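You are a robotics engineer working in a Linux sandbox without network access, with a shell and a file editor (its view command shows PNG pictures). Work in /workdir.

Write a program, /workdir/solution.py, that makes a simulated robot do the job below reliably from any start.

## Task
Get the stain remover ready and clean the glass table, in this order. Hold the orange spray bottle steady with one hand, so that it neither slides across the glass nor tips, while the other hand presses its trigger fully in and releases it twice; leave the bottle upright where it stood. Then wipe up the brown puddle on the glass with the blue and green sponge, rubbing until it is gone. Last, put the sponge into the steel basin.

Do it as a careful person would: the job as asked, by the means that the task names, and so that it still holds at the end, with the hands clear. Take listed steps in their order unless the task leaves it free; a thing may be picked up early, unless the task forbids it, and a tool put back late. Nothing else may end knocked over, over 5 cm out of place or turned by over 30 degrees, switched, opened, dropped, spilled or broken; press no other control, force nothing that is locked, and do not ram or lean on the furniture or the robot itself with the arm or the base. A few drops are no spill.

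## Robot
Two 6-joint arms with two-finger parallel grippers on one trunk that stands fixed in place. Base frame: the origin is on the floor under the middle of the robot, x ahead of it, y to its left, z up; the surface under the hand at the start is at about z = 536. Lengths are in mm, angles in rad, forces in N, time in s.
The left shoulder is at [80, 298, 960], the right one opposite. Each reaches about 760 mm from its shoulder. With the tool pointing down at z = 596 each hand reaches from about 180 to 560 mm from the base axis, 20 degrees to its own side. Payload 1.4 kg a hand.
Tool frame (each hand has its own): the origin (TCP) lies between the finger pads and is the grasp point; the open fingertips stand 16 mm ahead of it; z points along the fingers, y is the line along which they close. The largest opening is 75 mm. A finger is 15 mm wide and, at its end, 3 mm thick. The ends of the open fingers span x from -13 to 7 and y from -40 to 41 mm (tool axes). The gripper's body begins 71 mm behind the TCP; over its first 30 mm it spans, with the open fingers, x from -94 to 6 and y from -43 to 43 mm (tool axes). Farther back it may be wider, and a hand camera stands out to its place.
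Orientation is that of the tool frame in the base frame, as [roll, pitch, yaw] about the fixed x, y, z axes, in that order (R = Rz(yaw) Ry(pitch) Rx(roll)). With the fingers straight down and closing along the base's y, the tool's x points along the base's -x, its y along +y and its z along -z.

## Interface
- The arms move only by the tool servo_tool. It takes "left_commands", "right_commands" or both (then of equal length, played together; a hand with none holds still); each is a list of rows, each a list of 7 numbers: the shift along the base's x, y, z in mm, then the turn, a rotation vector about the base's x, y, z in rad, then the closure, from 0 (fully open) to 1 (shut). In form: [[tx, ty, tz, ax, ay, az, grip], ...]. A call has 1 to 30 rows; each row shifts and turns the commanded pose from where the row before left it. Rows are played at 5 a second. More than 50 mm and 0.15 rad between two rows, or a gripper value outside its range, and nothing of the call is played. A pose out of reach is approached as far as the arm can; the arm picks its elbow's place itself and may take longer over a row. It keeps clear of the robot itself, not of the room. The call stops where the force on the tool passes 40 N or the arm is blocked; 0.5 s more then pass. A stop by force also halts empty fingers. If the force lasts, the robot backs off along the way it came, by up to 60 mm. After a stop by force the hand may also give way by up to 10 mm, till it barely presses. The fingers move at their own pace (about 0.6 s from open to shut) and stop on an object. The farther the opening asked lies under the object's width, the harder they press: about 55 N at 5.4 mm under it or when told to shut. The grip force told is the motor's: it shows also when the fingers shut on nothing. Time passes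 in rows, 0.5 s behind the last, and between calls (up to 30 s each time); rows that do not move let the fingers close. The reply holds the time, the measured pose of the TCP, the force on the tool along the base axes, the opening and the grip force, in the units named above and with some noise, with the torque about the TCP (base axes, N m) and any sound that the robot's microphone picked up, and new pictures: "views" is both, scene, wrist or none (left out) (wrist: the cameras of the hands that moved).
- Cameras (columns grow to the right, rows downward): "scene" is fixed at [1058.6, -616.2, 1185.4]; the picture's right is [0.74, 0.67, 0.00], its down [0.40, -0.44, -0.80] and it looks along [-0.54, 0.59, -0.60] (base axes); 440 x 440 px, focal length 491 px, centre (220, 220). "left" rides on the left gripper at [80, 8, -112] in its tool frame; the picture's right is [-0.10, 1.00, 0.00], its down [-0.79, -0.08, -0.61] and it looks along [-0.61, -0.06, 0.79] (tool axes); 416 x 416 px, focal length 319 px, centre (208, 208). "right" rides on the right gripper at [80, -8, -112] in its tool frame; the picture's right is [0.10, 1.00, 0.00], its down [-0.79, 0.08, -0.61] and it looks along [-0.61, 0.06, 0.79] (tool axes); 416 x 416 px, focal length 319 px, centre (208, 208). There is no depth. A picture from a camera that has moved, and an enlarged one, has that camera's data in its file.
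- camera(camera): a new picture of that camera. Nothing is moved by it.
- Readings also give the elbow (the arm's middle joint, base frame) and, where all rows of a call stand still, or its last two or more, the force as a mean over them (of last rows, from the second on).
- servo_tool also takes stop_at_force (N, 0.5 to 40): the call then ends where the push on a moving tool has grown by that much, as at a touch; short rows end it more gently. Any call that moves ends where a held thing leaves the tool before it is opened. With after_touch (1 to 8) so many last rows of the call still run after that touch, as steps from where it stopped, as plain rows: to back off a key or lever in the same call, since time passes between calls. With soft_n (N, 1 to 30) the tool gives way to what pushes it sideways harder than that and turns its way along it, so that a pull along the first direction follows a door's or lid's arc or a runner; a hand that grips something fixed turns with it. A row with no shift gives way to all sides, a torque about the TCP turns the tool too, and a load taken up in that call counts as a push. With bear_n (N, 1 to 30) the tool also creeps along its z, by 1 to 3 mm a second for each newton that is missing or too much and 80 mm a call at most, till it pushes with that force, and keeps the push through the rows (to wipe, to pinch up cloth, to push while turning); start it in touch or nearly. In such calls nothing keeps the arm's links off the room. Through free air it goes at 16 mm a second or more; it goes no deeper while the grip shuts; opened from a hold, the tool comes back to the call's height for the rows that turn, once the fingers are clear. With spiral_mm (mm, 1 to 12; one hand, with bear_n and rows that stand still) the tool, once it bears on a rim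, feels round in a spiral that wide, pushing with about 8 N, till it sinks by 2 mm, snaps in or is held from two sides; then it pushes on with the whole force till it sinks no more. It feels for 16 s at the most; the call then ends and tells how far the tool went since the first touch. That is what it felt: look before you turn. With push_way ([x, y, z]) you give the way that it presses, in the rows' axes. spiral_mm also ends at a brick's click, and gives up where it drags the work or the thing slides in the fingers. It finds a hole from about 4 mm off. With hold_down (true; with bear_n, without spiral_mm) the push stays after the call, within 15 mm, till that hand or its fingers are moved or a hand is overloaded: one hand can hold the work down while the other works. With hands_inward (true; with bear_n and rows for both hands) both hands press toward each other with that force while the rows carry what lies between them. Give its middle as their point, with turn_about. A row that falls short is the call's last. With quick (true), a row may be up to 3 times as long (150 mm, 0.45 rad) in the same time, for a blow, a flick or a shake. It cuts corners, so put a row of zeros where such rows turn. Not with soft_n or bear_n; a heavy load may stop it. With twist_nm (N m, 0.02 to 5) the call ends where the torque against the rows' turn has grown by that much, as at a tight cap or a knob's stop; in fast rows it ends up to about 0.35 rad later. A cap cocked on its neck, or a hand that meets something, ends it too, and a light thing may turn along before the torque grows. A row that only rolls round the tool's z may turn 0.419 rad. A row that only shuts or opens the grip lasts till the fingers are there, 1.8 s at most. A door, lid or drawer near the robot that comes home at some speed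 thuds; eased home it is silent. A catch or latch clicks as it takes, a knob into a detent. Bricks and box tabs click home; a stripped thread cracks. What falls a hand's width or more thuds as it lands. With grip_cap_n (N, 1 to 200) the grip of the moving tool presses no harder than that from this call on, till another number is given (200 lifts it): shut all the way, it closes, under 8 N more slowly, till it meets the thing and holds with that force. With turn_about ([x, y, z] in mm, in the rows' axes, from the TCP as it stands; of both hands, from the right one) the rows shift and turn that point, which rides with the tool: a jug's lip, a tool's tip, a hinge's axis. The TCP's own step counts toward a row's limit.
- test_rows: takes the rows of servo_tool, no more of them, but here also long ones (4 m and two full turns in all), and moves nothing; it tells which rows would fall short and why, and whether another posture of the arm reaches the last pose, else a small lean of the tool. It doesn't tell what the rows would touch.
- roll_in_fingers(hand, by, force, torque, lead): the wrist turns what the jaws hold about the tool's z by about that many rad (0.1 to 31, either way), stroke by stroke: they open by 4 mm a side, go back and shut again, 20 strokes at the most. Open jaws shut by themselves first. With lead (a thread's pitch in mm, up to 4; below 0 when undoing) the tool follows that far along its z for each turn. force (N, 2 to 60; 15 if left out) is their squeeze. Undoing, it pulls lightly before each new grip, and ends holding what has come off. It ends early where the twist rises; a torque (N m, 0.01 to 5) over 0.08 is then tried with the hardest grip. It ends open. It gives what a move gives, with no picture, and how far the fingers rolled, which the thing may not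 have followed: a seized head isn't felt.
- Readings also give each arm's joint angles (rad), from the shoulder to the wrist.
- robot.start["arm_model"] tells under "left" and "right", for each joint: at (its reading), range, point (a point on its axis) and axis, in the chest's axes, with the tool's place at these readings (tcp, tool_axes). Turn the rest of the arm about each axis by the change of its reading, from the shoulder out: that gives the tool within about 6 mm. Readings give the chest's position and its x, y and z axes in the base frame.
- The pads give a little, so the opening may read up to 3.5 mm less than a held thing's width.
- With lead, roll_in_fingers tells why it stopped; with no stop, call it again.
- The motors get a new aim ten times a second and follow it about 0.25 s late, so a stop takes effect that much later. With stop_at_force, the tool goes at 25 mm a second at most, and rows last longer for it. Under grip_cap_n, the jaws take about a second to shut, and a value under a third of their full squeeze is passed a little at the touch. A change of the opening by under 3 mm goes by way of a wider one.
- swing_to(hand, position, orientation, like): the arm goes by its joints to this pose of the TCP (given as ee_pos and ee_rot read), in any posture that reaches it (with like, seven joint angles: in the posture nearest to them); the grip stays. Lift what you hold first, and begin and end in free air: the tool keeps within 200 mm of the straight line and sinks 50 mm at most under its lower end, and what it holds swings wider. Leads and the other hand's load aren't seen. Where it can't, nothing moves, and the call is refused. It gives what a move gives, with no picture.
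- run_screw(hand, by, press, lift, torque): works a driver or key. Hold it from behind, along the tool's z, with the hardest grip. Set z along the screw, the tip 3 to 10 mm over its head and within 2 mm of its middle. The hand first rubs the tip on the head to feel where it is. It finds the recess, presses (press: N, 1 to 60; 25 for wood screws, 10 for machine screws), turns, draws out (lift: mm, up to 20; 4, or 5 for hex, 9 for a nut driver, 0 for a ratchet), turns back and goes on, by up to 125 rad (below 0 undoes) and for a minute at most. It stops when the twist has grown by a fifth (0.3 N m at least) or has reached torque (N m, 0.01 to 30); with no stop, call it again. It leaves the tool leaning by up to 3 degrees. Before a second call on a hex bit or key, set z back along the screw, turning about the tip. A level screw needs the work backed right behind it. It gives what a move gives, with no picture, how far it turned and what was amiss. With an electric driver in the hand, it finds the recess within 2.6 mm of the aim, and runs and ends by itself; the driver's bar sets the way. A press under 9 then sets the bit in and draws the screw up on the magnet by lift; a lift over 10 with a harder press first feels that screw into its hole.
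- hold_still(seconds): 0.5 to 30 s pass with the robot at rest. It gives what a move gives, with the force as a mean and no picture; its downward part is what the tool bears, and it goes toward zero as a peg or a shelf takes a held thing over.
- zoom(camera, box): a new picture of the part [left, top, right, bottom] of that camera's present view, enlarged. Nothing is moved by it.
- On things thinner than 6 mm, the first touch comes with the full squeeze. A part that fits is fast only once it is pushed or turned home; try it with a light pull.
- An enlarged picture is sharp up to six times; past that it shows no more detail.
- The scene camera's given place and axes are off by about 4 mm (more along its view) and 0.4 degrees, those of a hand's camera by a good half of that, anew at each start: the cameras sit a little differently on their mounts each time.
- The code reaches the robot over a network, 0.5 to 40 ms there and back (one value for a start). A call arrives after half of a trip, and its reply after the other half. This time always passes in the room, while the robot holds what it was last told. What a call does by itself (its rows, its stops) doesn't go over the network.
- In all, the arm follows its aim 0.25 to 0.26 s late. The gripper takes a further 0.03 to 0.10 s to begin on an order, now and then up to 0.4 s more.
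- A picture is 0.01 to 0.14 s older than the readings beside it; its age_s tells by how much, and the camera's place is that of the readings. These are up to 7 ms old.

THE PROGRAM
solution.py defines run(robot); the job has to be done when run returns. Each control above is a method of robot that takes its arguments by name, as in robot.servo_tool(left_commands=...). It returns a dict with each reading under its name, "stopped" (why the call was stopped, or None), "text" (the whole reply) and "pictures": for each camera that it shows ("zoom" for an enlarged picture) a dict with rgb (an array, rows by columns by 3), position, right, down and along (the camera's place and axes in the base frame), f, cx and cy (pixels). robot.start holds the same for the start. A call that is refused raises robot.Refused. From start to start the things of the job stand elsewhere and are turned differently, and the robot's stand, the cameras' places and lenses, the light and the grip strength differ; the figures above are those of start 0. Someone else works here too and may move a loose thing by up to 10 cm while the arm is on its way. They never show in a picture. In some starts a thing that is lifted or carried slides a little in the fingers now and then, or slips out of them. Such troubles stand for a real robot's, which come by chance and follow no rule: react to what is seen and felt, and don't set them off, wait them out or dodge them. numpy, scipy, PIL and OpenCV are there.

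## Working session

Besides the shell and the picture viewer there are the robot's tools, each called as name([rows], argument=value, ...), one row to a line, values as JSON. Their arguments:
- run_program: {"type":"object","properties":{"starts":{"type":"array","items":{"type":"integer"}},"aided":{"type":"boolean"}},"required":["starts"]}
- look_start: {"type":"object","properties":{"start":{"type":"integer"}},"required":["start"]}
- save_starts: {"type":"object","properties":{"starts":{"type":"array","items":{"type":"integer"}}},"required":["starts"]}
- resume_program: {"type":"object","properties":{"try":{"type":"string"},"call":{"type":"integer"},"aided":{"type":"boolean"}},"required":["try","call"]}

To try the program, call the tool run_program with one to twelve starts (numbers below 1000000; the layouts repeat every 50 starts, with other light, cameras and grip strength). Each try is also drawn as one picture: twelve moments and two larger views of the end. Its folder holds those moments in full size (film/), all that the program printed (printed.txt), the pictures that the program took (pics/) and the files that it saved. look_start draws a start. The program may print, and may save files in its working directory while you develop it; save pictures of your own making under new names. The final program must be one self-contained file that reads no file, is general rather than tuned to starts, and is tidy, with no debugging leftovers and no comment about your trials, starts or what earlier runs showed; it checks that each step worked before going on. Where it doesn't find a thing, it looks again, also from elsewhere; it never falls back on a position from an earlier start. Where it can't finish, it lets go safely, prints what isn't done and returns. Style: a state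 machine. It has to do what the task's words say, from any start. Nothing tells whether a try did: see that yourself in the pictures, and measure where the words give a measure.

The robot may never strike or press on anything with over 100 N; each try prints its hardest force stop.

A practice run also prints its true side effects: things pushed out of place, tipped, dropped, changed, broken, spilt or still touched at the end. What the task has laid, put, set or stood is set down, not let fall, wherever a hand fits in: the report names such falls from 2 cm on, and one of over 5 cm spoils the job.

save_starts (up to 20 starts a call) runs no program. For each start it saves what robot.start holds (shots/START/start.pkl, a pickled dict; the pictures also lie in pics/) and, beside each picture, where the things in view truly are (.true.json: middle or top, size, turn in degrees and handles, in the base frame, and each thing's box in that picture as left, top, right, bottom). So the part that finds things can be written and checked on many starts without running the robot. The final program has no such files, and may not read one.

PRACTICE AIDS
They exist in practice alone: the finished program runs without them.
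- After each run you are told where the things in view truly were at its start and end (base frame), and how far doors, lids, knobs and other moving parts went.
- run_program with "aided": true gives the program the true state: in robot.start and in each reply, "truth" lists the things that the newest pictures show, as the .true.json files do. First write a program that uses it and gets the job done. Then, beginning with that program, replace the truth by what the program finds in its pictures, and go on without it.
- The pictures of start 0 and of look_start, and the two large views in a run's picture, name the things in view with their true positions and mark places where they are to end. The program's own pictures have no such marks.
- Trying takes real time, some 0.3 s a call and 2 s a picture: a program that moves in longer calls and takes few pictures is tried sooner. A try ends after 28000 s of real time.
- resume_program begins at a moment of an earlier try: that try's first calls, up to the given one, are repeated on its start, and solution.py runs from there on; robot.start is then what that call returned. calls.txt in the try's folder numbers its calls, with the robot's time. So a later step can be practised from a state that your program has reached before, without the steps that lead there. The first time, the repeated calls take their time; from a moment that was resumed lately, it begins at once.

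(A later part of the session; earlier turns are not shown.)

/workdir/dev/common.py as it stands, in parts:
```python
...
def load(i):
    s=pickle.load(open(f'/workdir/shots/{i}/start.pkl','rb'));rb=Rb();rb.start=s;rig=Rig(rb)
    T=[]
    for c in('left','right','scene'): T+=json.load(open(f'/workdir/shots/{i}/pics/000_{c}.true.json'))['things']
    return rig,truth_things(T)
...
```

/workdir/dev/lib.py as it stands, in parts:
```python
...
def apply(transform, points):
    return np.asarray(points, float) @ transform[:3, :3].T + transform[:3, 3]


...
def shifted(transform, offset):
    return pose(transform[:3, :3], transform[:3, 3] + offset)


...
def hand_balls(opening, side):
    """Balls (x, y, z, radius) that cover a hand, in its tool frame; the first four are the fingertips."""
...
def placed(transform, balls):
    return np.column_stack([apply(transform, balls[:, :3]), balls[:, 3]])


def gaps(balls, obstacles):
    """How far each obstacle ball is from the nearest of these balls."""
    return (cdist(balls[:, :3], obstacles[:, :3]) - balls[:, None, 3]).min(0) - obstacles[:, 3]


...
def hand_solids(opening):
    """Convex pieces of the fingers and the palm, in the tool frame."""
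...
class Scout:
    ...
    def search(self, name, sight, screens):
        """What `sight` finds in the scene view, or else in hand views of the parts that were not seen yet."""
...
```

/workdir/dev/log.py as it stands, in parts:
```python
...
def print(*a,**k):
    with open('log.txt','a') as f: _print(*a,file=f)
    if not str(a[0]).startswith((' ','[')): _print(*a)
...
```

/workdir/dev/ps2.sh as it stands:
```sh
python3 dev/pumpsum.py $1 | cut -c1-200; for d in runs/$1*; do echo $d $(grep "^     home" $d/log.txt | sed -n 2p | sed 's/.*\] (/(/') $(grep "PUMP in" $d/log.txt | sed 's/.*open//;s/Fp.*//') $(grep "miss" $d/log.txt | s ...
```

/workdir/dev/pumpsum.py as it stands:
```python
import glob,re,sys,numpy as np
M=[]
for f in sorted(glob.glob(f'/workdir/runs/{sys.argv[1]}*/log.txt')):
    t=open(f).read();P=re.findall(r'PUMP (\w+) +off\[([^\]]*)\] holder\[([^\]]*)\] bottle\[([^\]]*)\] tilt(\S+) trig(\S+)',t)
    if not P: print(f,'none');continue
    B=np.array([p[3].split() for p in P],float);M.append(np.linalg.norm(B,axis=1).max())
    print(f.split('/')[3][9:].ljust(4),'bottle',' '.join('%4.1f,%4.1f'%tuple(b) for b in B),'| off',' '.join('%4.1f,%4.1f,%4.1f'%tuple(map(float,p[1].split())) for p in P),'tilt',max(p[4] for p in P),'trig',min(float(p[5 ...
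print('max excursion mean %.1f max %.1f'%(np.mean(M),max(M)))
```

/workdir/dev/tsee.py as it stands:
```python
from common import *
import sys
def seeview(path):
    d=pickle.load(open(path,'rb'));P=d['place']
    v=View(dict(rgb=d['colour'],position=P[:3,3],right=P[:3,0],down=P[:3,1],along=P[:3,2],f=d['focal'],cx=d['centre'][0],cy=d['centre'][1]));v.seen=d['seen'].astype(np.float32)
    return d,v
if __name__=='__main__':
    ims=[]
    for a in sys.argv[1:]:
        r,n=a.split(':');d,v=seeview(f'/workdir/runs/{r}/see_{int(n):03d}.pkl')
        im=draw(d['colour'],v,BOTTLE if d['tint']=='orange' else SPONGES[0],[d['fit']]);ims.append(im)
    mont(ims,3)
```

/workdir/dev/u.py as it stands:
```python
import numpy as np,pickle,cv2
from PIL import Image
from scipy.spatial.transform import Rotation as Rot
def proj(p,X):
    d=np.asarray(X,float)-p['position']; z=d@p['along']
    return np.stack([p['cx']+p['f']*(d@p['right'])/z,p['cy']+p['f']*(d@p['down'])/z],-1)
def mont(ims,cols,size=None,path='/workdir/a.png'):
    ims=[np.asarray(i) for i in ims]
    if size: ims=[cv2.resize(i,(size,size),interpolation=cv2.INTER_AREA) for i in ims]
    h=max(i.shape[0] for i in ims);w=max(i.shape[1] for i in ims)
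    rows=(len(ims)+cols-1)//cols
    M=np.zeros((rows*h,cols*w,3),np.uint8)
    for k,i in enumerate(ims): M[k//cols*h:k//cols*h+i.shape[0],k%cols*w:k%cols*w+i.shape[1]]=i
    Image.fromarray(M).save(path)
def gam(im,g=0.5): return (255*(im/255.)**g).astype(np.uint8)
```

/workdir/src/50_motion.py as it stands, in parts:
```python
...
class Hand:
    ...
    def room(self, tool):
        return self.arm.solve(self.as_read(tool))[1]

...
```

run_program(starts=[217,160,60,110,224,221,122,129,177,111,103,115], aided=true)

```text
start 217: the program ran to its end; ended at 139 s after 125 calls; force stops 0; side effects: sponge was laid on the spill, not wiped over it; picture: runs/064_start217/film.png
truly, at the start (base frame, mm): small spray bottle middle [541.0, 5.0, 648.0], turned -124.0 degrees; small spray bottle trigger middle [559.0, 30.0, 716.0], turned to -0.0 degrees (shut 0.0, open 20.0); sponge middle [508.0, 403.0, 552.0]; steel basin middle [632.0, -209.0, 575.0], turned -54.0 degrees
truly, at the end (base frame, mm): small spray bottle middle [542.0, 6.0, 648.0], turned -124.0 degrees; small spray bottle trigger middle [559.0, 32.0, 716.0], turned to -0.0 degrees (shut 0.0, open 20.0); sponge middle [508.0, 403.0, 552.0]; steel basin middle [632.0, -209.0, 575.0], turned -54.0 degrees
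truly, parts that move: small spray bottle trigger turns from 0 (shut) to 20 (open) degrees: -0 at the start, -0 to 20 on the way, -0 at the end
Setback while taking hold of the bottle: the right arm stopped in row 4 (right hand): the arm was blocked; the commanded pose is now the measured one
Not done: the puddle is not gone; the sponge is not in the basin.

start 160: the program ran to its end; ended at 94 s after 96 calls; force stops 0; side effects: sponge was laid on the spill, not wiped over it; picture: runs/064_start160/film.png
truly, at the start (base frame, mm): small spray bottle middle [459.0, 33.0, 648.0], turned -138.0 degrees; small spray bottle trigger middle [482.0, 53.0, 716.0], turned to -0.0 degrees (shut 0.0, open 20.0); sponge middle [560.0, 197.0, 552.0]; steel basin middle [619.0, -243.0, 575.0], turned 119.0 degrees
truly, at the end (base frame, mm): small spray bottle middle [460.0, 31.0, 648.0], turned -138.0 degrees; small spray bottle trigger middle [483.0, 51.0, 716.0], turned to -0.0 degrees (shut 0.0, open 20.0); sponge middle [560.0, 197.0, 552.0]; steel basin middle [619.0, -243.0, 575.0], turned 119.0 degrees
truly, parts that move: small spray bottle trigger turns from 0 (shut) to 20 (open) degrees: -0 at the start, -0 to 20 on the way, -0 at the end
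Not done: the puddle is not gone; the sponge is not in the basin.

start 60: the program ran to its end; ended at 92 s after 96 calls; force stops 0; side effects: sponge was laid on the spill, not wiped over it; picture: runs/064_start60/film.png
truly, at the start (base frame, mm): small spray bottle middle [459.0, 33.0, 648.0], turned -138.0 degrees; small spray bottle trigger middle [482.0, 53.0, 716.0], turned to -0.0 degrees (shut 0.0, open 20.0); sponge middle [560.0, 197.0, 552.0]; steel basin middle [619.0, -243.0, 575.0], turned 119.0 degrees
truly, at the end (base frame, mm): small spray bottle middle [458.0, 32.0, 648.0], turned -137.0 degrees; small spray bottle trigger middle [481.0, 52.0, 716.0], turned to -0.0 degrees (shut 0.0, open 20.0); sponge middle [560.0, 197.0, 552.0]; steel basin middle [619.0, -243.0, 575.0], turned 119.0 degrees
truly, parts that move: small spray bottle trigger turns from 0 (shut) to 20 (open) degrees: -0 at the start, -0 to 20 on the way, -0 at the end
Not done: the puddle is not gone; the sponge is not in the basin.

start 110: the program ran to its end; ended at 94 s after 93 calls; force stops 0; side effects: sponge was laid on the spill, not wiped over it; picture: runs/064_start110/film.png
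truly, at the start (base frame, mm): small spray bottle middle [459.0, 33.0, 648.0], turned -138.0 degrees; small spray bottle trigger middle [482.0, 53.0, 716.0], turned to -0.0 degrees (shut 0.0, open 20.0); sponge middle [560.0, 197.0, 552.0]; steel basin middle [619.0, -243.0, 575.0], turned 119.0 degrees
truly, at the end (base frame, mm): small spray bottle middle [457.0, 31.0, 648.0], turned -138.0 degrees; small spray bottle trigger middle [480.0, 52.0, 716.0], turned to -0.0 degrees (shut 0.0, open 20.0); sponge middle [560.0, 197.0, 552.0]; steel basin middle [619.0, -243.0, 575.0], turned 119.0 degrees
truly, parts that move: small spray bottle trigger turns from 0 (shut) to 20 (open) degrees: -0 at the start, -0 to 20 on the way, -0 at the end
Not done: the puddle is not gone; the sponge is not in the basin.

start 224: the program ran to its end; ended at 99 s after 90 calls; force stops 0; side effects: sponge was laid on the spill, not wiped over it; picture: runs/064_start224/film.png
truly, at the start (base frame, mm): small spray bottle middle [449.0, -118.0, 648.0], turned -81.0 degrees; small spray bottle trigger middle [444.0, -88.0, 716.0], turned to -0.0 degrees (shut 0.0, open 20.0); sponge middle [540.0, 151.0, 552.0]; steel basin middle [659.0, -270.0, 575.0], turned -125.0 degrees
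truly, at the end (base frame, mm): small spray bottle middle [446.0, -118.0, 648.0], turned -79.0 degrees; small spray bottle trigger middle [441.0, -87.0, 716.0], turned to -0.0 degrees (shut 0.0, open 20.0); sponge middle [540.0, 151.0, 552.0]; steel basin middle [659.0, -270.0, 575.0], turned -125.0 degrees
truly, parts that move: small spray bottle trigger turns from 0 (shut) to 20 (open) degrees: -0 at the start, -0 to 20 on the way, -0 at the end
Not done: the puddle is not gone; the sponge is not in the basin.

start 221: the program ran to its end; ended at 93 s after 95 calls; force stops 0; side effects: sponge was laid on the spill, not wiped over it; picture: runs/064_start221/film.png
truly, at the start (base frame, mm): small spray bottle middle [410.0, -121.0, 648.0], turned 152.0 degrees; small spray bottle trigger middle [437.0, -135.0, 716.0], turned to -0.0 degrees (shut 0.0, open 20.0); sponge middle [626.0, 228.0, 552.0]; steel basin middle [676.0, -208.0, 575.0], turned 2.0 degrees
truly, at the end (base frame, mm): small spray bottle middle [409.0, -118.0, 648.0], turned 153.0 degrees; small spray bottle trigger middle [436.0, -132.0, 716.0], turned to -0.0 degrees (shut 0.0, open 20.0); sponge middle [626.0, 228.0, 552.0]; steel basin middle [676.0, -208.0, 575.0], turned 2.0 degrees
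truly, parts that move: small spray bottle trigger turns from 0 (shut) to 20 (open) degrees: -0 at the start, -0 to 20 on the way, -0 at the end
Not done: the puddle is not gone; the sponge is not in the basin.

start 122: the program ran to its end; ended at 98 s after 96 calls; force stops 0; side effects: sponge was laid on the spill, not wiped over it; picture: runs/064_start122/film.png
truly, at the start (base frame, mm): small spray bottle middle [562.0, 96.0, 648.0], turned 57.0 degrees; small spray bottle trigger middle [545.0, 71.0, 716.0], turned to -0.0 degrees (shut 0.0, open 20.0); sponge middle [455.0, 253.0, 552.0]; steel basin middle [535.0, -278.0, 575.0], turned 144.0 degrees
truly, at the end (base frame, mm): small spray bottle middle [562.0, 98.0, 648.0], turned 56.0 degrees; small spray bottle trigger middle [545.0, 73.0, 716.0], turned to -0.0 degrees (shut 0.0, open 20.0); sponge middle [455.0, 253.0, 552.0]; steel basin middle [535.0, -278.0, 575.0], turned 144.0 degrees
truly, parts that move: small spray bottle trigger turns from 0 (shut) to 20 (open) degrees: -0 at the start, -0 to 20 on the way, -0 at the end
Not done: the puddle is not gone; the sponge is not in the basin.

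start 129: the program ran to its end; ended at 106 s after 112 calls; force stops 0; side effects: sponge was laid on the spill, not wiped over it; picture: runs/064_start129/film.png
truly, at the start (base frame, mm): small spray bottle middle [580.0, -32.0, 648.0], turned -27.0 degrees; small spray bottle trigger middle [553.0, -19.0, 716.0], turned to -0.0 degrees (shut 0.0, open 20.0); sponge middle [506.0, 186.0, 552.0]; steel basin middle [465.0, -240.0, 575.0], turned 178.0 degrees
truly, at the end (base frame, mm): small spray bottle middle [580.0, -30.0, 648.0], turned -29.0 degrees; small spray bottle trigger middle [553.0, -15.0, 716.0], turned to -0.0 degrees (shut 0.0, open 20.0); sponge middle [506.0, 186.0, 552.0]; steel basin middle [465.0, -240.0, 575.0], turned 178.0 degrees
truly, parts that move: small spray bottle trigger turns from 0 (shut) to 20 (open) degrees: -0 at the start, -0 to 20 on the way, -0 at the end
Not done: the puddle is not gone; the sponge is not in the basin.

start 177: the program ran to its end; ended at 192 s after 184 calls; force stops 0; side effects: sponge was laid on the spill, not wiped over it; picture: runs/064_start177/film.png
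truly, at the start (base frame, mm): small spray bottle middle [403.0, -105.0, 648.0], turned 112.0 degrees; small spray bottle trigger middle [414.0, -133.0, 716.0], turned to -0.0 degrees (shut 0.0, open 20.0); sponge middle [481.0, 198.0, 552.0]; steel basin middle [587.0, -387.0, 575.0], turned -136.0 degrees
truly, at the end (base frame, mm): small spray bottle middle [407.0, -105.0, 648.0], turned 113.0 degrees; small spray bottle trigger middle [419.0, -133.0, 716.0], turned to -0.0 degrees (shut 0.0, open 20.0); sponge middle [481.0, 198.0, 552.0]; steel basin middle [587.0, -387.0, 575.0], turned -136.0 degrees
truly, parts that move: small spray bottle trigger turns from 0 (shut) to 20 (open) degrees: -0 at the start, -0 to 20 on the way, -0 at the end
Setback while working the trigger: the fingers have slipped past the trigger
Not done: the puddle is not gone; the sponge is not in the basin.

start 111: the program ran to its end; ended at 91 s after 87 calls; force stops 0; side effects: sponge was laid on the spill, not wiped over it; picture: runs/064_start111/film.png
truly, at the start (base frame, mm): small spray bottle middle [489.0, 36.0, 648.0], turned -26.0 degrees; small spray bottle trigger middle [462.0, 49.0, 716.0], turned to -0.0 degrees (shut 0.0, open 20.0); sponge middle [404.0, 296.0, 552.0]; steel basin middle [526.0, -327.0, 575.0], turned -136.0 degrees
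truly, at the end (base frame, mm): small spray bottle middle [485.0, 34.0, 648.0], turned -27.0 degrees; small spray bottle trigger middle [458.0, 48.0, 716.0], turned to -0.0 degrees (shut 0.0, open 20.0); sponge middle [404.0, 296.0, 552.0]; steel basin middle [526.0, -327.0, 575.0], turned -136.0 degrees
truly, parts that move: small spray bottle trigger turns from 0 (shut) to 20 (open) degrees: -0 at the start, -0 to 20 on the way, -0 at the end
Not done: the puddle is not gone; the sponge is not in the basin.

start 103: the program ran to its end; ended at 95 s after 101 calls; force stops 0; side effects: sponge was laid on the spill, not wiped over it; picture: runs/064_start103/film.png
truly, at the start (base frame, mm): small spray bottle middle [479.0, -30.0, 648.0], turned 169.0 degrees; small spray bottle trigger middle [509.0, -36.0, 716.0], turned to -0.0 degrees (shut 0.0, open 20.0); sponge middle [553.0, 191.0, 552.0]; steel basin middle [530.0, -336.0, 575.0], turned -67.0 degrees
truly, at the end (base frame, mm): small spray bottle middle [481.0, -32.0, 648.0], turned 169.0 degrees; small spray bottle trigger middle [511.0, -37.0, 716.0], turned to -0.0 degrees (shut 0.0, open 20.0); sponge middle [553.0, 191.0, 552.0]; steel basin middle [530.0, -336.0, 575.0], turned -67.0 degrees
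truly, parts that move: small spray bottle trigger turns from 0 (shut) to 20 (open) degrees: -0 at the start, -0 to 20 on the way, -0 at the end
Not done: the puddle is not gone; the sponge is not in the basin.

start 115: the program ran to its end; ended at 103 s after 98 calls; force stops 0; side effects: sponge was laid on the spill, not wiped over it; picture: runs/064_start115/film.png
truly, at the start (base frame, mm): small spray bottle middle [364.0, -34.0, 648.0], turned 53.0 degrees; small spray bottle trigger middle [346.0, -58.0, 716.0], turned to -0.0 degrees (shut 0.0, open 20.0); sponge middle [369.0, 293.0, 552.0]; steel basin middle [517.0, -347.0, 575.0], turned -26.0 degrees
truly, at the end (base frame, mm): small spray bottle middle [363.0, -36.0, 648.0], turned 53.0 degrees; small spray bottle trigger middle [344.0, -60.0, 716.0], turned to -0.0 degrees (shut 0.0, open 20.0); sponge middle [369.0, 293.0, 552.0]; steel basin middle [517.0, -347.0, 575.0], turned -26.0 degrees
truly, parts that move: small spray bottle trigger turns from 0 (shut) to 20 (open) degrees: -0 at the start, -0 to 20 on the way, -0 at the end
Not done: the puddle is not gone; the sponge is not in the basin.
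```

```bash
cd /workdir; bash dev/ps2.sh 064; grep -v "fit \|rim " runs/064_start177/log.txt | cut -c1-220; grep blocked runs/064_start217/moves.txt | cut -c1-250; grep -h "take_hold" -A12 runs/064_start111/log.txt | grep " B\[" ; grep -h " B\[" runs/064_start{111,224,221}/log.txt | sed 's/.* B\[/B[/'
```

```text
103  bottle  1.0, 0.2  1.0, 0.2  2.2,-0.6  2.4,-1.6 | off  2.1,-0.3, 1.2 -0.6, 0.2, 0.4  2.4,-1.3, 1.3  0.3,-0.9, 0.5 tilt 0 trig 20.0 
110  bottle -0.1, 1.4 -1.5, 1.3 -2.2, 0.6 -2.2, 0.6 | off -0.0, 2.0,-0.9  0.2, 2.7,-0.5  0.8, 4.7,-6.8  3.0, 4.2,-5.0 tilt 0 trig 20.0 
111  bottle  2.2,-0.0  1.8, 0.9  3.6, 1.7  3.6, 1.7 | off  0.6,-0.8,-1.8  1.4, 0.2,-1.5  0.4, 0.7,-1.0  0.6,-0.9, 0.1 tilt 0 trig 20.0 
115  bottle  2.2, 0.4  2.0,-1.0  3.6, 0.2  2.2, 0.4 | off  0.4, 0.6,-3.8  0.2, 0.8,-1.3  0.2,-0.4,-1.7  0.7,-0.0,-1.1 tilt 0 trig 20.0 
122  bottle  0.0, 0.0 -0.8,-0.6 -1.7,-1.1 -1.7,-1.1 | off -0.2,-2.5,-1.9 -0.6, 0.0, 0.5 -0.3, 1.0,-0.2 -1.3, 0.7, 1.4 tilt 0 trig 20.0 
129  bottle  0.0, 0.0  0.0, 0.0 -0.4,-1.3  0.5,-0.9 | off -3.0, 1.4,-0.0 -0.8, 1.8, 3.0 -1.5, 0.7,-2.2  0.1, 1.3, 1.6 tilt 1 trig 20.0 
160  bottle  0.0, 0.0  0.1,-1.4 -0.6,-2.1 -0.6,-2.1 | off -0.6, 6.2,-5.8  1.9, 3.1,-2.6  0.4, 5.8,-5.9  0.5, 5.8,-6.0 tilt 0 trig 20.0 
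177  bottle  0.7, 1.9  6.7, 5.9  4.5, 5.7  3.6, 6.1  1.0, 5.0 | off -5.8,-1.4,-6.1 -0.0, 0.3,-3.2 -0.8,-1.8,-3.2  0.2,-0.1,-1.1 -3.3,-1.4,-2.5 tilt 1 trig -0.0 1
217  bottle  0.0, 0.0  0.0, 0.0  0.8, 0.6  0.8, 0.6 | off  1.1,-1.4, 0.7  1.4,-0.9, 2.3 -0.0,-1.5, 1.3  0.9,-0.1, 0.8 tilt 0 trig 20.0 1
221  bottle  0.0, 0.0 -1.4, 0.4 -1.8, 1.3 -1.8, 1.3 | off  3.0, 1.8,-3.3  1.1,-0.0, 0.7  3.0, 1.2,-0.8 -0.9,-0.7,-2.2 tilt 0 trig 20.0 
224  bottle  1.1, 0.8  0.0, 0.0  1.1, 0.8  0.3, 2.0 | off -1.9, 1.1,-1.6 -1.3, 0.7,-0.9  0.1,-0.5,-0.5  0.8,-1.3,-0.3 tilt 0 trig 20.0 
60   bottle -0.1, 1.4 -0.1, 1.4 -0.1, 1.4  0.0, 0.0 | off -1.0, 1.3,-1.6  0.3, 2.7,-1.6 -0.1, 5.8,-7.1  0.5, 1.7,-3.0 tilt 0 trig 20.0 
max excursion mean 2.8 max 8.9
runs/064_start103 (+1, 24, -0, 10) m 7.5 room0.30 gap21 54.2 (64,54) 54.0 (64,54) miss [ 1.2 -0.8 0.1] [ 0. -0.1 0. ]
runs/064_start110 (-1, 12, 28,-10) m 4.7 room0.07 gap9 45.1 (59,46) 35.5 (59,46) miss [ 0.2 -0.2 0. ] [ 0.3 0.1 -0.5]
runs/064_start111 (+1, 16, 14, -0) m 7.5 room0.16 gap29 49.8 (62,53) 49.5 (62,53) miss [-0.4 0.2 -0.2] [0.2 0.1 0. ]
runs/064_start115 (+1, 24, 14, 0) m 7.5 room0.26 gap28 47.7 (62,53) 49.2 (62,53) miss [-0.6 -0.1 0.2] [ 1. 1.3 -0.6]
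runs/064_start122 (-1, 8, 28,-10) m 6.2 room0.44 gap14 46.1 (59,48) 48.8 (59,48) miss [ 0.3 -0.4 0.5] [ 0.3 0.1 -0.3]
runs/064_start129 (-1, 0, 35,-10) m 7.3 room0.06 gap17 44.8 (57,46) 44.9 (57,46) miss [-1. 1. 1.1] [-0.3 -0.2 0.2]
runs/064_start160 (-1, 12, 28,-10) m 4.7 room0.08 gap13 34.9 (59,46) 35.3 (59,46) miss [-0.3 -0.8 0.7] [-0.1 0.4 -0.1]
runs/064_start177 (+1, 48, 0, 0) m 4.4 room0.15 gap10 30.1 (63,53) 55.7 (67,56) 56.1 (67,56) miss [ 1.1 -0.2 -1.2] [ 0.6 -0.7 -0. ]
runs/064_start217 home right [ 14.5 0. 215.5] z [0.5, 0.0, -0.87] room0.31 gap67 50.8 (62,52) 51.0 (62,52) miss [1.6 0.2 1.5] [-0.3 0.3 0.1]
runs/064_start221 (+1, 24, -7, 20) m 6.2 room0.27 gap30 56.6 (66,55) 56.5 (66,55) miss [ 0.4 -1.3 -0.1] [-0.6 -0.2 0.2]
runs/064_start224 (-1, 4, 28,-10) m 6.6 room0.02 gap17 46.5 (59,48) 47.3 (59,48) miss [ 0.6 -1.2 0.3] [0.2 1.1 0.7]
runs/064_start60 (-1, 12, 28,-10) m 4.7 room0.08 gap11 45.3 (59,46) 35.8 (59,46) miss [ 0.6 0.3 -0.1] [ 0.1 0.2 -0.2]
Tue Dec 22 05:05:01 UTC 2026
[0] t=0 survey
    bottle [404.9 -97.6] err[ 5.  -0.3] -0d basin [ 594. -384.] err[7. 3.] 0d sponge [488.6 196.5] err[ 7.6 -1.5] 0d B[403.0, -105.0, 648.0] 112.0 0
[10] t=4 aim
     [16] see left orange [0.81, 0.8] c0.83 d[-10.1  -7.4   5.4] r[ 0.3  0.9 -1.9] rel[  7.6 -49.3 224.4] sh[0. 0. 0.] tw[0. 0. 0.]
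     [21] see right orange [0.84, 0.83] c0.82 d[ 0.3  9.3 -2.8] r[ 0.7 -0.4 -2. ] rel[ 64.9  17.8 335.2] sh[0. 0. 0.] tw[0. 0. 0.]
[21] t=30 take_hold
     home right [-14.    0.  212.2] z [0.0, 0.0, -1.0]  room0.82 gap-3
     [24] see right orange [0.82, 0.82] c0.70 d[-0.2  3.   6.4] r[-0.  -0.8  0.6] rel[ -8.3   0.4 260.4] sh[ 2.9 -5.5  3.3] tw[-0.7  0.4  2. ]
     [26] see right orange [0.84] c0.69 d[-0.7  0.3  0.1] r[ 0.3  0.2 -0. ] rel[-15.    0.4 251.6] sh[ 2.9 -5.5  3.3] tw[-0.7  0.4  2. ]
     [31] see right orange [0.84] c0.74 d[-1.8 -0.4 -0.3] r[-0.3  0.1 -0.1] rel[-14.5   2.9 211.5] sh[ 2.9 -5.5  3.3] tw[-0.7  0.4  2. ]
     [39] see right orange [0.85] c0.74 d[-0.3  0.3  0.3] r[0.1 0.1 0.1] rel[-14.3   2.3 212.3] sh[ 2.9 -5.5  3.3] tw[-0.7  0.4  2. ]
     [43] see right orange [0.83] c0.73 d[-0.4 -0.5  0.1] r[-0.2  0.   0. ] rel[-14.1   1.6 212. ] sh[ 2.9 -5.5  3.3] tw[-0.7  0.4  2. ]
     miss [-0.1 -1.6  0.2] [ 0.3 -0.2  0.1]
    bottle [404.9 -97.6] err[ 5.  -0.3] -0d basin [ 594. -384.] err[7. 3.] 0d sponge [488.6 196.5] err[ 7.6 -1.5] 0d B[403.0, -105.0, 648.0] 112.0 0 holder right 24.1 53.8
[46] t=54 reach_trigger
     [47] see left orange [0.8, 0.8] c0.84 d[2.  2.8 2.4] r[ 1.  -2.5  0.3] rel[  8.7 -51.8 221.5] sh[ 9.7  6.4 -6. ] tw[-0.3 -0.9  1.9]
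     [51] see left orange [0.82, 0.81] c0.85 d[ 2.  -0.3 -0.2] r[-0.3  0.4  0.1] rel[ 14.9 -44.3 198. ] sh[10.6  5.1 -5.9] tw[-1.2  1.6  1.5]
     home left [ 15.1  -4.  157.5] z [0.0, 0.67, -0.74] (+1, 48,  0,  0) m 4.4 room0.15 gap10
     [55] see left orange [0.82, 0.82] c0.86 d[-0.3  0.4  0. ] r[0.  0.1 0. ] rel[ 14.7 -41.5 198.6] sh[ 8.3  5.2 -6.1] tw[-1.   1.2  1.4]
     [58] see left orange [0.84] c0.80 d[-1.  -1.4  0.4] r[-0.1  0.5 -0. ] rel[ 13.9 -30.6 185.8] sh[ 8.3  5.2 -6.1] tw[-1.   1.2  1.4]
     [60] see left orange [0.9] c0.84 d[ 0.7  0.8 -0.6] r[-0.4  0.7 -0.1] rel[ 15.  -19.2 173.7] sh[ 8.3  5.2 -6.1] tw[-1.   1.2  1.4]
     [65] see left orange [0.91] c0.84 d[-0.1 -0.8 -0.1] r[-0.4  0.6 -0.2] rel[ 14.9  -4.  159.1] sh[ 8.3  5.2 -6.1] tw[-1.   1.2  1.4]
     miss [ 1.1 -0.2 -1.2] [ 0.6 -0.7 -0. ]
    B[402.0, -105.0, 648.0] 112.0 0
[65] t=66 pump
   ! call 69 stopped in row 7 (left hand): the held thing left the tool; the commanded pose is now the measured one
 PUMP in  off[-5.8 -1.4 -6.1] holder[1.5 2.4 1.8] bottle[0.7 1.9] tilt0 trig-0.0 open30.1 (63,53) Fp[ 9.2 -0.9 -5.4]
    B[404.0, -105.0, 649.0] 112.0 0
Setback while working the trigger: the fingers have slipped past the trigger
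[86] t=98 survey
    bottle [ 413.6 -102.6] err[ 5.7 -0.3] 0d basin [ 594. -384.] err[7. 3.] 0d sponge [488.6 196.5] err[ 7.6 -1.5] 0d B[411.0, -110.0, 648.0] 112.0 0
[92] t=98 aim
     [97] see left orange [0.78, 0.83] c0.81 d[-3.8 -2.1 -3.2] r[-0.5  2.3 -0.5] rel[ -3.9 -59.2 210.4] sh[ 8.3  5.2 -6.1] tw[-1.   1.2  1.4]
     [102] see right orange [0.66, 0.67] c0.62 d[-3.8 -8.9 -5.6] r[-1.5  0.7  0.3] rel[  0.9  11.  350.7] sh[ 7.  -8.2 -3.3] tw[-0.6  0.8  1.4]
[102] t=117 take_hold
     home right [  5.9   0.  214.5] z [-0.17, -0.0, -0.98]  room0.52 gap3
     [105] see right orange [0.53, 0.65] c0.60 d[1.8 1.3 0.3] r[ 0.8 -0.6 -0.1] rel[ 15.    5.  274.9] sh[ 8.1 -4.6  2.7] tw[0.9 0.1 1.1]
     [110] see right orange [0.77] c0.80 d[ 0.1 -0.2  2. ] r[-0.6 -0.6  0.5] rel[ 14.2   1.3 253.1] sh[ 8.1 -4.6  2.7] tw[0.9 0.1 1.1]
     [114] see right orange [0.89] c0.84 d[-0.6 -0.3 -0.1] r[-0.2 -0.1  0.1] rel[  6.7   0.9 215.6] sh[ 8.1 -4.6  2.7] tw[0.9 0.1 1.1]
     miss [-0.6  0.9 -1.2] [0.3 0.3 0.1]
    bottle [ 413.6 -102.6] err[ 5.7 -0.3] 0d basin [ 594. -384.] err[7. 3.] 0d sponge [488.6 196.5] err[ 7.6 -1.5] 0d B[411.0, -110.0, 648.0] 112.0 0 holder right 23.9 54.3
[117] t=134 reach_trigger
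     [118] see left orange [0.81, 0.81] c0.77 d[ 0.2 -0.1 -0.2] r[-0.3 -0.   0.6] rel[ -3.5 -59.9 210.7] sh[ 9.8  6.3 -5.3] tw[-0.5 -1.1  1.9]
     [122] see left orange [0.72, 0.73] c0.78 d[3.9 0.4 4.1] r[ 0.3 -3.4  1.2] rel[  7.3 -42.7 200.7] sh[ 9.4  6.7 -5.1] tw[-0.2 -1.1  1.3]
     home left [ 14.9  -1.4 165.8] z [0.09, 0.76, -0.64] (+1, 40, -7, 20) m 5.9 room0.13 gap13
     [126] see left orange [0.75, 0.74] c0.79 d[-2.8 -0.3 -2.9] r[ 0.6  0.1 -2.8] rel[ 12.9 -39.3 204.7] sh[ 8.   7.4 -6.8] tw[-0.5  2.3  0.1]
     [129] see left orange [0.69] c0.77 d[2.4 1.8 0.5] r[0.4 0.1 0.1] rel[ 12.6 -35.3 191.7] sh[ 8.   7.4 -6.8] tw[-0.5  2.3  0.1]
     [136] see left orange [0.78] c0.71 d[-0.  -0.5  1.3] r[-0.5  0.8  0.2] rel[ 13.6 -18.5 179.1] sh[ 8.   7.4 -6.8] tw[-0.5  2.3  0.1]
     [140] see left orange [0.79] c0.58 d[-0.7 -0.5  0.4] r[-0.9  0.9  0.2] rel[ 14.3  -1.6 164. ] sh[ 8.   7.4 -6.8] tw[-0.5  2.3  0.1]
     miss [-1.2 -1.   0.9] [ 0.9 -0.8 -0. ]
    B[411.0, -110.0, 648.0] 112.0 0
[140] t=150 pump
 PUMP in  off[-0.   0.3 -3.2] holder[-0.6  0.3  0.3] bottle[6.7 5.9] tilt1 trig20.0 open55.7 (67,56) Fp[ 9.5 -0.2  0.5]
 PUMP out off[-0.8 -1.8 -3.2] holder[-0.9 -0.6 -0.1] bottle[4.5 5.7] tilt0 trig-0.0 open74.9 (67,56) Fp[1.1 0.2 1.3]
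     [152] see left orange [0.76] c0.51 d[-1.6  1.8  0.7] r[-0.5  0.   0.8] rel[ 17.4  -2.4 161.9] sh[ 8.   7.4 -6.8] tw[-0.5  2.3  0.1]
     [157] see left orange [0.79] c0.58 d[ 0.6  0.9 -0. ] r[-0.   0.1  0.1] rel[ 15.1  -2.3 163.8] sh[ 8.   7.4 -6.8] tw[-0.5  2.3  0.1]
     [161] see left orange [0.79] c0.57 d[-0.5 -0.3 -0.3] r[-0.2  0.  -0. ] rel[ 15.1  -1.3 165.6] sh[ 8.   7.4 -6.8] tw[-0.5  2.3  0.1]
    B[409.0, -108.0, 649.0] 113.0 0
[161] t=162 pump
 PUMP in  off[ 0.2 -0.1 -1.1] holder[-2.   0.5  0.6] bottle[3.6 6.1] tilt1 trig20.0 open56.1 (67,56) Fp[ 6.6  1.4 -0.4]
 PUMP out off[-3.3 -1.4 -2.5] holder[-1.4 -1.3 -0.5] bottle[1. 5.] tilt0 trig-0.0 open74.6 (67,56) Fp[-5.   0.7  2.5]
    B[407.0, -104.0, 649.0] 113.0 0
[172] t=169 release
     [179] see right orange [0.75, 0.75] c0.77 d[-3.7  3.2  0.9] r[0.2 0.1 0.3] rel[ 13.1   3.  269.7] sh[ 8.2 -5.5  0.4] tw[0.9 1.3 0.5]
    bottle [ 413.6 -102.6] err[ 9.8 -5.3] -1d basin [ 594. -384.] err[7. 3.] 0d sponge [488.6 196.5] err[ 7.6 -1.5] 0d B[407.0, -105.0, 648.0] 113.0 0
 find_puddle
Not done: the puddle is not gone; the sponge is not in the basin.
31 right 4 sum [-66.2 -39.3 -84.3] [-9.9 16.9 -2. ] from [529.8  -9.6 750.9] pos [530.0, -10.7, 750.0] rot [3.109, 1.068, -2.181] q [0.429, 0.948, 0.0, 1.813, -0.613, 1.079, -0.281] F [-0.8, -0.8, 3.7] 24.0 45.8 stopped in row 4 (right hand): the arm
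    bottle [499.8  31. ] err[ 3.3 -1.3] 0d basin [ 526. -332.] err[ 0. -5.] 0d sponge [406.7 292. ] err[ 2.7 -4. ] 0d B[489.0, 36.0, 648.0] -26.0 0 holder right 23.7 48.2
B[489.0, 36.0, 648.0] -26.0 0
B[489.0, 36.0, 648.0] -26.0 0 holder right 23.7 48.2
B[489.0, 35.0, 648.0] -26.0 0
B[487.0, 35.0, 648.0] -27.0 0
B[485.0, 35.0, 648.0] -27.0 0
B[485.0, 34.0, 648.0] -27.0 0
B[449.0, -118.0, 648.0] -81.0 0
B[448.0, -118.0, 648.0] -81.0 0 holder right 24.0 46.6
B[448.0, -118.0, 648.0] -81.0 0
B[448.0, -118.0, 648.0] -80.0 0
B[446.0, -118.0, 648.0] -79.0 0
B[446.0, -118.0, 648.0] -79.0 0
B[410.0, -121.0, 648.0] 152.0 0
B[410.0, -121.0, 648.0] 152.0 0 holder right 23.6 52.1
B[410.0, -121.0, 648.0] 152.0 0
B[409.0, -120.0, 648.0] 152.0 0
B[409.0, -119.0, 648.0] 153.0 0
B[409.0, -118.0, 648.0] 153.0 0
```

```bash
cd /workdir; for d in runs/063* runs/064*; do awk -v d=$d '$3==4 && $0~/ 2[34]\.[0-9] [45][0-9]\.[0-9]/' $d/moves.txt | python3 -c "
import sys,re,numpy as np
for l in sys.stdin:
    m=re.findall(r'\[(.*?)\]',l);a=np.array(m[0].split(),float);r=np.array(m[1].split(),float)
    print('$d'[5:],'off %.0f'%np.linalg.norm(a),'turn %.0f'%np.linalg.norm(r),'F',m[6],'blocked' in l)"; done
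cat > /tmp/t2.py <<'E'
import sys; sys.path.insert(0,'/workdir/dev')
from common import *
np.set_printoptions(suppress=True,precision=1,linewidth=200)
for hn,pn in ((43,65),(114,140)):
    H=pickle.load(open(f'/workdir/runs/064_start177/see_{hn:03d}.pkl','rb'));P=pickle.load(open(f'/workdir/runs/064_start177/see_{pn:03d}.pkl','rb'))
    h=np.linalg.inv(H['fit'])@H['tool'];p=np.linalg.inv(P['fit'])@P['tool']
    hb=placed(h,hand_balls(24,-1))
    def pts(T,op):
        return apply(T,np.vstack([np.vstack([s[i]*(1-t)+s[j]*t for i in range(len(s)) for j in range(i) for t in np.linspace(0,1,9)]) for s in hand_solids(op)[:-1]]))
    for op,dx in((75,0),(63,0),(54,-5),(40,-10)):
        T=shifted(p,dx*X);pb=placed(T,hand_balls(op,1));g=gaps(hb,pb)
        D=cdist(pts(h,24),pts(T,op))
        print(op,'ball gap',g.min().round(1),g.argmin(),'solid',D.min().round(1),pts(T,op)[D.min(0).argmin()])
E
cd dev; cat ../src/[0-9]* > lib.py; python3 /tmp/t2.py; python3 tsee.py 064_start177:65 064_start177:140 064_start160:$(ls ../runs/064_start160/see_* | tail -4 | head -1 | sed 's/.*see_0*//;s/.pkl//'); awk '$1>=66 && $1<=80' ../runs/064_start177/moves.txt | cut -c1-260
```

```text
063_start160 off 73 turn 10 F -4.2, -2.9, 12.5 False
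063_start167 off 106 turn 16 F 0.7, -0.7, 12.8 False
063_start210 off 72 turn 10 F 2.6, 1.5, 12.8 False
063_start217 off 106 turn 16 F -3.6, -2.4, 14.9 False
063_start224 off 42 turn 5 F -3.1, -1.6, 13.3 False
063_start60 off 75 turn 11 F -2.8, -2.0, 13.6 False
064_start103 off 67 turn 10 F 3.4, 2.7, 10.8 False
064_start110 off 66 turn 10 F 5.0, 4.1, 10.9 False
064_start111 off 79 turn 12 F 3.5, 5.7, 10.6 False
064_start115 off 46 turn 7 F 0.0, -0.2, 11.3 False
064_start122 off 62 turn 9 F -4.2, 3.2, 11.1 False
064_start129 off 92 turn 15 F -3.1, -2.8, 11.8 False
064_start160 off 65 turn 10 F -0.4, -0.4, 9.9 False
064_start177 off 38 turn 6 F 0.6, 0.8, 11.2 False
064_start177 off 41 turn 7 F 3.5, 0.0, 10.0 False
064_start217 off 114 turn 20 F -0.8, -0.8, 3.7 True
064_start217 off 81 turn 12 F 6.6, 4.7, 10.9 False
064_start221 off 31 turn 3 F 0.0, -0.2, 12.4 False
064_start224 off 39 turn 5 F -1.0, 0.0, 11.5 False
064_start60 off 68 turn 11 F 1.0, 1.4, 10.7 False
75 ball gap 13.0 25 solid 12.6 [-25.1 -21.  187.9]
63 ball gap 11.5 4 solid 11.1 [-19.1 -21.  187.9]
54 ball gap 8.2 25 solid 11.2 [-19.6 -21.  187.8]
40 ball gap 3.5 25 solid 11.2 [-17.6 -21.  187.8]
75 ball gap 11.7 25 solid 20.9 [ 47.8 -29.2 208.9]
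63 ball gap 11.7 25 solid 19.4 [ 42.1 -28.1 206. ]
54 ball gap 16.1 25 solid 16.0 [ 32.9 -26.8 203.4]
40 ball gap 14.8 5 solid 12.2 [ 21.4 -22.  196.9]
66 left 3 sum [0. 0. 0.] [0. 0. 0.] from [ 397.2 -116.5  698.3] pos [398.3, -118.8, 701.1] rot [-3.126, -0.735, 0.34] q [1.162, 1.489, 0.0, 0.785, 0.827, 2.306, -1.648] F [0.7, -2.2, -0.8] 68.9 0.0 
69 left 7 sum [0.4 1.4 7.5] [-1.7  0.3  0.2] from [ 397.2 -116.5  698.3] pos [389.9, -108.7, 691.5] rot [-3.068, -0.691, 0.288] q [1.162, 1.452, 0.0, 0.88, 0.803, 2.265, -1.669] F [-3.1, 5.0, 2.1] 29.8 0.1 stopped in row 7 (left hand): the held thing left the 
70 left 1 sum [ 7.7 -6.5 14.3] [-2.8 -2.7  1.1] from [ 389.9 -108.7  691.5] pos [392.5, -109.0, 693.3] rot [-3.114, -0.709, 0.33] q [1.161, 1.442, 0.0, 0.909, 0.757, 2.279, -1.655] F [2.6, -8.9, -5.4] 30.1 0.4 
73 left 1 sum [ -5.1   6.2 -12.5] [ 1.2  1.1 -0.3] from [ 397.6 -115.2  705.8] pos [392.0, -108.3, 691.8] rot [-3.112, -0.708, 0.326] q [1.161, 1.442, 0.0, 0.913, 0.754, 2.279, -1.655] F [2.1, -8.9, -3.5] 30.2 0.1 
74 left 6 sum [-35.7 -14.5  45. ] [-0.4 -0.1 -0.1] from [ 392.5 -109.   693.3] pos [358.4, -121.3, 731.6] rot [-3.117, -0.705, 0.326] q [1.232, 1.339, 0.0, 0.955, 0.869, 2.276, -1.567] F [1.2, -6.8, -3.0] 30.2 0.0 
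75 left 3 sum [0. 0. 0.] [0. 0. 0.] from [ 357.  -123.3  738.1] pos [359.0, -120.3, 730.8] rot [-3.112, -0.705, 0.325] q [1.23, 1.34, 0.0, 0.955, 0.871, 2.276, -1.567] F [-0.7, 3.5, 1.0] 74.5 0.1 
79 right 1 sum [23.6  5.1 28. ] [-0.2 -5.6  0.5] from [369.7 -82.6 722.6] pos [397.9, -79.9, 753.5] rot [-3.111, -0.019, -1.199] q [0.693, 0.792, 0.0, 1.669, 0.658, 1.599, -1.25] F [-1.5, -0.5, -7.9] 24.0 54.2 
80 right 3 sum [0. 0. 0.] [0. 0. 0.] from [393.3 -77.5 750.6] pos [412.7, -72.6, 773.0] rot [-3.051, -0.023, -1.197] q [0.693, 0.759, 0.0, 1.639, 0.665, 1.621, -1.253] F [2.0, 1.1, -1.1] 74.9 0.1 
```

View /workdir/a.png

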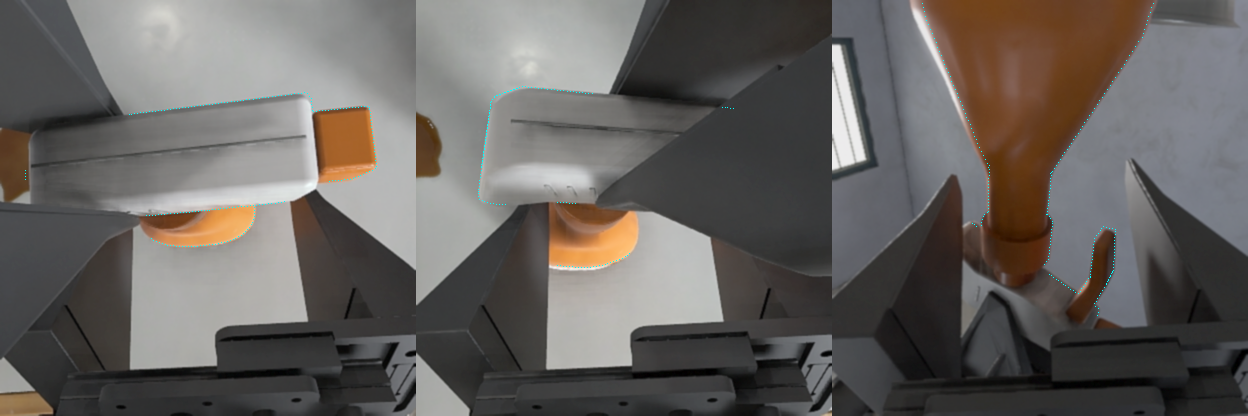

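```bash
cd /workdir; for d in runs/0[456]*_start{27,77,127,177}; do [ -f $d/log.txt ] && echo $d && grep "^     home\|^     trigger" $d/log.txt | head -6 | cut -c1-150; done 2>/dev/null | tail -50; cat > dev/slide.py <<'E'
import glob,re,sys
rows=[]
for pat in sys.argv[1:]:
  for f in sorted(glob.glob(f'/workdir/runs/{pat}*/log.txt')):
    cur=None
    for l in open(f):
        m=re.search(r'home \w+ .*\(([+-]1),\s*(-?\d+),\s*(-?\d+),\s*(-?\d+)\) m\s*([\d.]+) room(\S+) gap(\S+)',l)
        if m: cur=[*map(int,m.groups()[:4]),float(m[5]),int(m[7]),f.split('/')[3],[]];rows.append(cur)
        m=re.match(r'     trigger (\S+) (\S+) (\S+) (\S+)',l)
        if m and cur and float(m[1])<70: cur[-1].append(round(float(m[1])-float(m[4]),1))
for r in sorted(rows,key=lambda r:(r[0],r[1],r[2],r[3])): print(*r[:4],'m',r[4],'gap',r[5],r[6][:3]+r[6][9:],r[7],'<<<' if min(r[7]+[0])<-5 else '')
E
python3 dev/slide.py 055 056 057 058 062 063 064
```

```text
runs/040_start27
     home right [-14.9   0.  212.2] z [0.17, 0.0, -0.98]  room0.79 gap1
     home left [ 16.   -5.2 160.9] z [0.08, 0.66, -0.74] (+1, 48, -7, 10) m 5.7 room0.34 gap12
     trigger 45.2 41.4 64.0 53.3 20.0 [403.0, -105.0, 649.0]
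     trigger 74.4 0.0 64.0 53.3 -0.0 [402.0, -103.0, 649.0]
     trigger 46.2 31.9 64.0 53.3 20.0 [403.0, -102.0, 649.0]
     trigger 75.0 0.1 64.0 53.3 -0.0 [402.0, -102.0, 649.0]
runs/057_start127
     home right [-14.9   0.  212.2] z [0.17, 0.0, -0.98]  room0.77 gap13
     home left [ 16.   -5.2 160.9] z [0.08, 0.66, -0.74] (+1, 48, -7, 10) m 5.3 room0.34 gap12
     trigger 53.4 41.1 64.0 53.3 None None
     trigger 75.0 0.1 64.0 53.3 None None
     trigger 52.6 42.3 64.0 53.3 None None
     trigger 74.9 0.1 64.0 53.3 None None
runs/058_start177
     home right [-14.9   0.  212.2] z [0.17, 0.0, -0.98]  room0.80 gap-4
     home left [ 16.2  -0.5 161.9] z [-0.0, 0.67, -0.74] (+1, 48,  0, 10) m 6.4 room0.10 gap12
     trigger 51.5 41.7 64.4 53.8 None None
     trigger 74.6 0.0 64.4 53.8 None None
     trigger 52.3 41.3 64.4 53.8 None None
     trigger 74.3 0.0 64.4 53.8 None None
runs/064_start177
     home right [-14.    0.  212.2] z [0.0, 0.0, -1.0]  room0.82 gap-3
     home left [ 15.1  -4.  157.5] z [0.0, 0.67, -0.74] (+1, 48,  0,  0) m 4.4 room0.15 gap10
     home right [  5.9   0.  214.5] z [-0.17, -0.0, -0.98]  room0.52 gap3
     home left [ 14.9  -1.4 165.8] z [0.09, 0.76, -0.64] (+1, 40, -7, 20) m 5.9 room0.13 gap13
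-1 0 21 0 m 6.9 gap 26 055105 [] 
-1 0 35 -10 m 7.3 gap 17 064129 [] 
-1 4 0 10 m 4.9 gap 15 056114 [] 
-1 4 28 -10 m 7.5 gap 18 05563 [] 
-1 4 28 -10 m 6.6 gap 18 05663 [] 
-1 4 28 -10 m 6.6 gap 17 063224 [] 
-1 4 28 -10 m 6.6 gap 17 064224 [] 
-1 4 35 -10 m 5.5 gap 19 058174 [-1.3, 0.0] 
-1 8 7 0 m 5.1 gap 20 055104 [] 
-1 8 7 0 m 5.1 gap 25 057128 [-0.6, -0.3] 
-1 8 14 0 m 5.6 gap 22 057126 [-0.1, 0.2] 
-1 8 14 0 m 5.6 gap 21 057169 [-0.2, 0.0] 
-1 8 14 0 m 5.6 gap 22 058126 [0.8, -0.2] 
-1 8 14 0 m 5.6 gap 21 058176 [-0.1, 0.0] 
-1 8 14 0 m 5.6 gap 23 058226 [0.1, -0.1] 
-1 8 14 0 m 5.6 gap 22 062276 [-0.8, 0.4] 
-1 8 21 -10 m 7.0 gap 14 055122 [] 
-1 8 21 -10 m 7.0 gap 12 05559 [] 
-1 8 21 -10 m 6.4 gap 9 056109 [] 
-1 8 21 -10 m 6.4 gap 14 056112 [] 
-1 8 28 -10 m 6.2 gap 13 056122 [] 
-1 8 28 -10 m 6.2 gap 11 057129 [1.0, 1.3] 
-1 8 28 -10 m 6.2 gap 14 064122 [] 
-1 12 0 10 m 3.4 gap 8 055120 [] 
-1 12 0 10 m 3.4 gap 8 056120 [] 
-1 12 7 0 m 4.3 gap 9 064217 [] 
-1 12 14 0 m 4.6 gap 13 056107 [] 
-1 12 14 0 m 4.6 gap 17 057157 [-3.2, -3.7] 
-1 12 14 0 m 4.6 gap 14 063167 [] 
-1 12 14 0 m 4.6 gap 15 063217 [] 
-1 12 21 -10 m 5.8 gap 15 055112 [] 
-1 12 21 -10 m 5.8 gap 14 05562 [] 
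-1 12 28 -10 m 5.1 gap 17 05560 [] 
-1 12 28 -10 m 4.7 gap 12 056110 [] 
-1 12 28 -10 m 4.7 gap 11 05660 [] 
-1 12 28 -10 m 4.7 gap 12 057160 [-0.5, -11.4] <<<
-1 12 28 -10 m 4.7 gap 12 062210 [-1.6, -1.6] 
-1 12 28 -10 m 4.7 gap 12 063160 [] 
-1 12 28 -10 m 4.7 gap 11 063210 [] 
-1 12 28 -10 m 4.7 gap 10 06360 [] 
-1 12 28 -10 m 4.7 gap 9 064110 [] 
-1 12 28 -10 m 4.7 gap 13 064160 [] 
-1 12 28 -10 m 4.7 gap 11 06460 [] 
-1 16 14 -10 m 3.2 gap 9 057125 [-0.1, -0.3] 
-1 16 28 -10 m 3.2 gap 13 056117 [] 
-1 16 28 -10 m 3.2 gap 13 057167 [-0.4, -2.0] 
-1 16 28 -10 m 3.2 gap 14 062217 [-6.1, -12.0] <<<
1 16 14 0 m 7.5 gap 27 055111 [] 
1 16 14 0 m 7.5 gap 29 064111 [] 
1 24 -14 0 m 4.9 gap 21 055101 [] 
1 24 -14 0 m 4.9 gap 19 055118 [] 
1 24 -14 0 m 4.9 gap 20 056101 [] 
1 24 -14 0 m 4.9 gap 20 058151 [-1.4, -2.7] 
1 24 -14 0 m 4.9 gap 19 058168 [-2.4, -2.1] 
1 24 -7 10 m 6.5 gap 24 056100 [] 
1 24 -7 10 m 6.5 gap 28 058171 [0.7, 0.5] 
1 24 -7 10 m 6.5 gap 27 062171 [0.3, 1.0] 
1 24 -7 20 m 6.2 gap 32 062221 [1.7] 
1 24 -7 20 m 6.2 gap 30 064221 [] 
1 24 0 10 m 7.5 gap 21 057153 [-0.6, 0.1] 
1 24 0 10 m 7.5 gap 21 064103 [] 
1 24 14 0 m 7.5 gap 30 057165 [-1.7, -2.6] 
1 24 14 0 m 7.5 gap 28 064115 [] 
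1 24 21 10 m 7.5 gap 21 062221 [0.7, 0.5] 
1 32 -7 0 m 4.7 gap 21 057124 [-2.2, -1.9] 
1 32 -7 0 m 4.7 gap 20 062224 [-7.4, -0.6] <<<
1 40 -7 20 m 5.9 gap 13 064177 [] 
1 48 -7 10 m 5.3 gap 12 057127 [0.1, -0.7] 
1 48 0 0 m 4.4 gap 10 064177 [] 
1 48 0 10 m 6.4 gap 12 058177 [-2.3, -1.5] 
```

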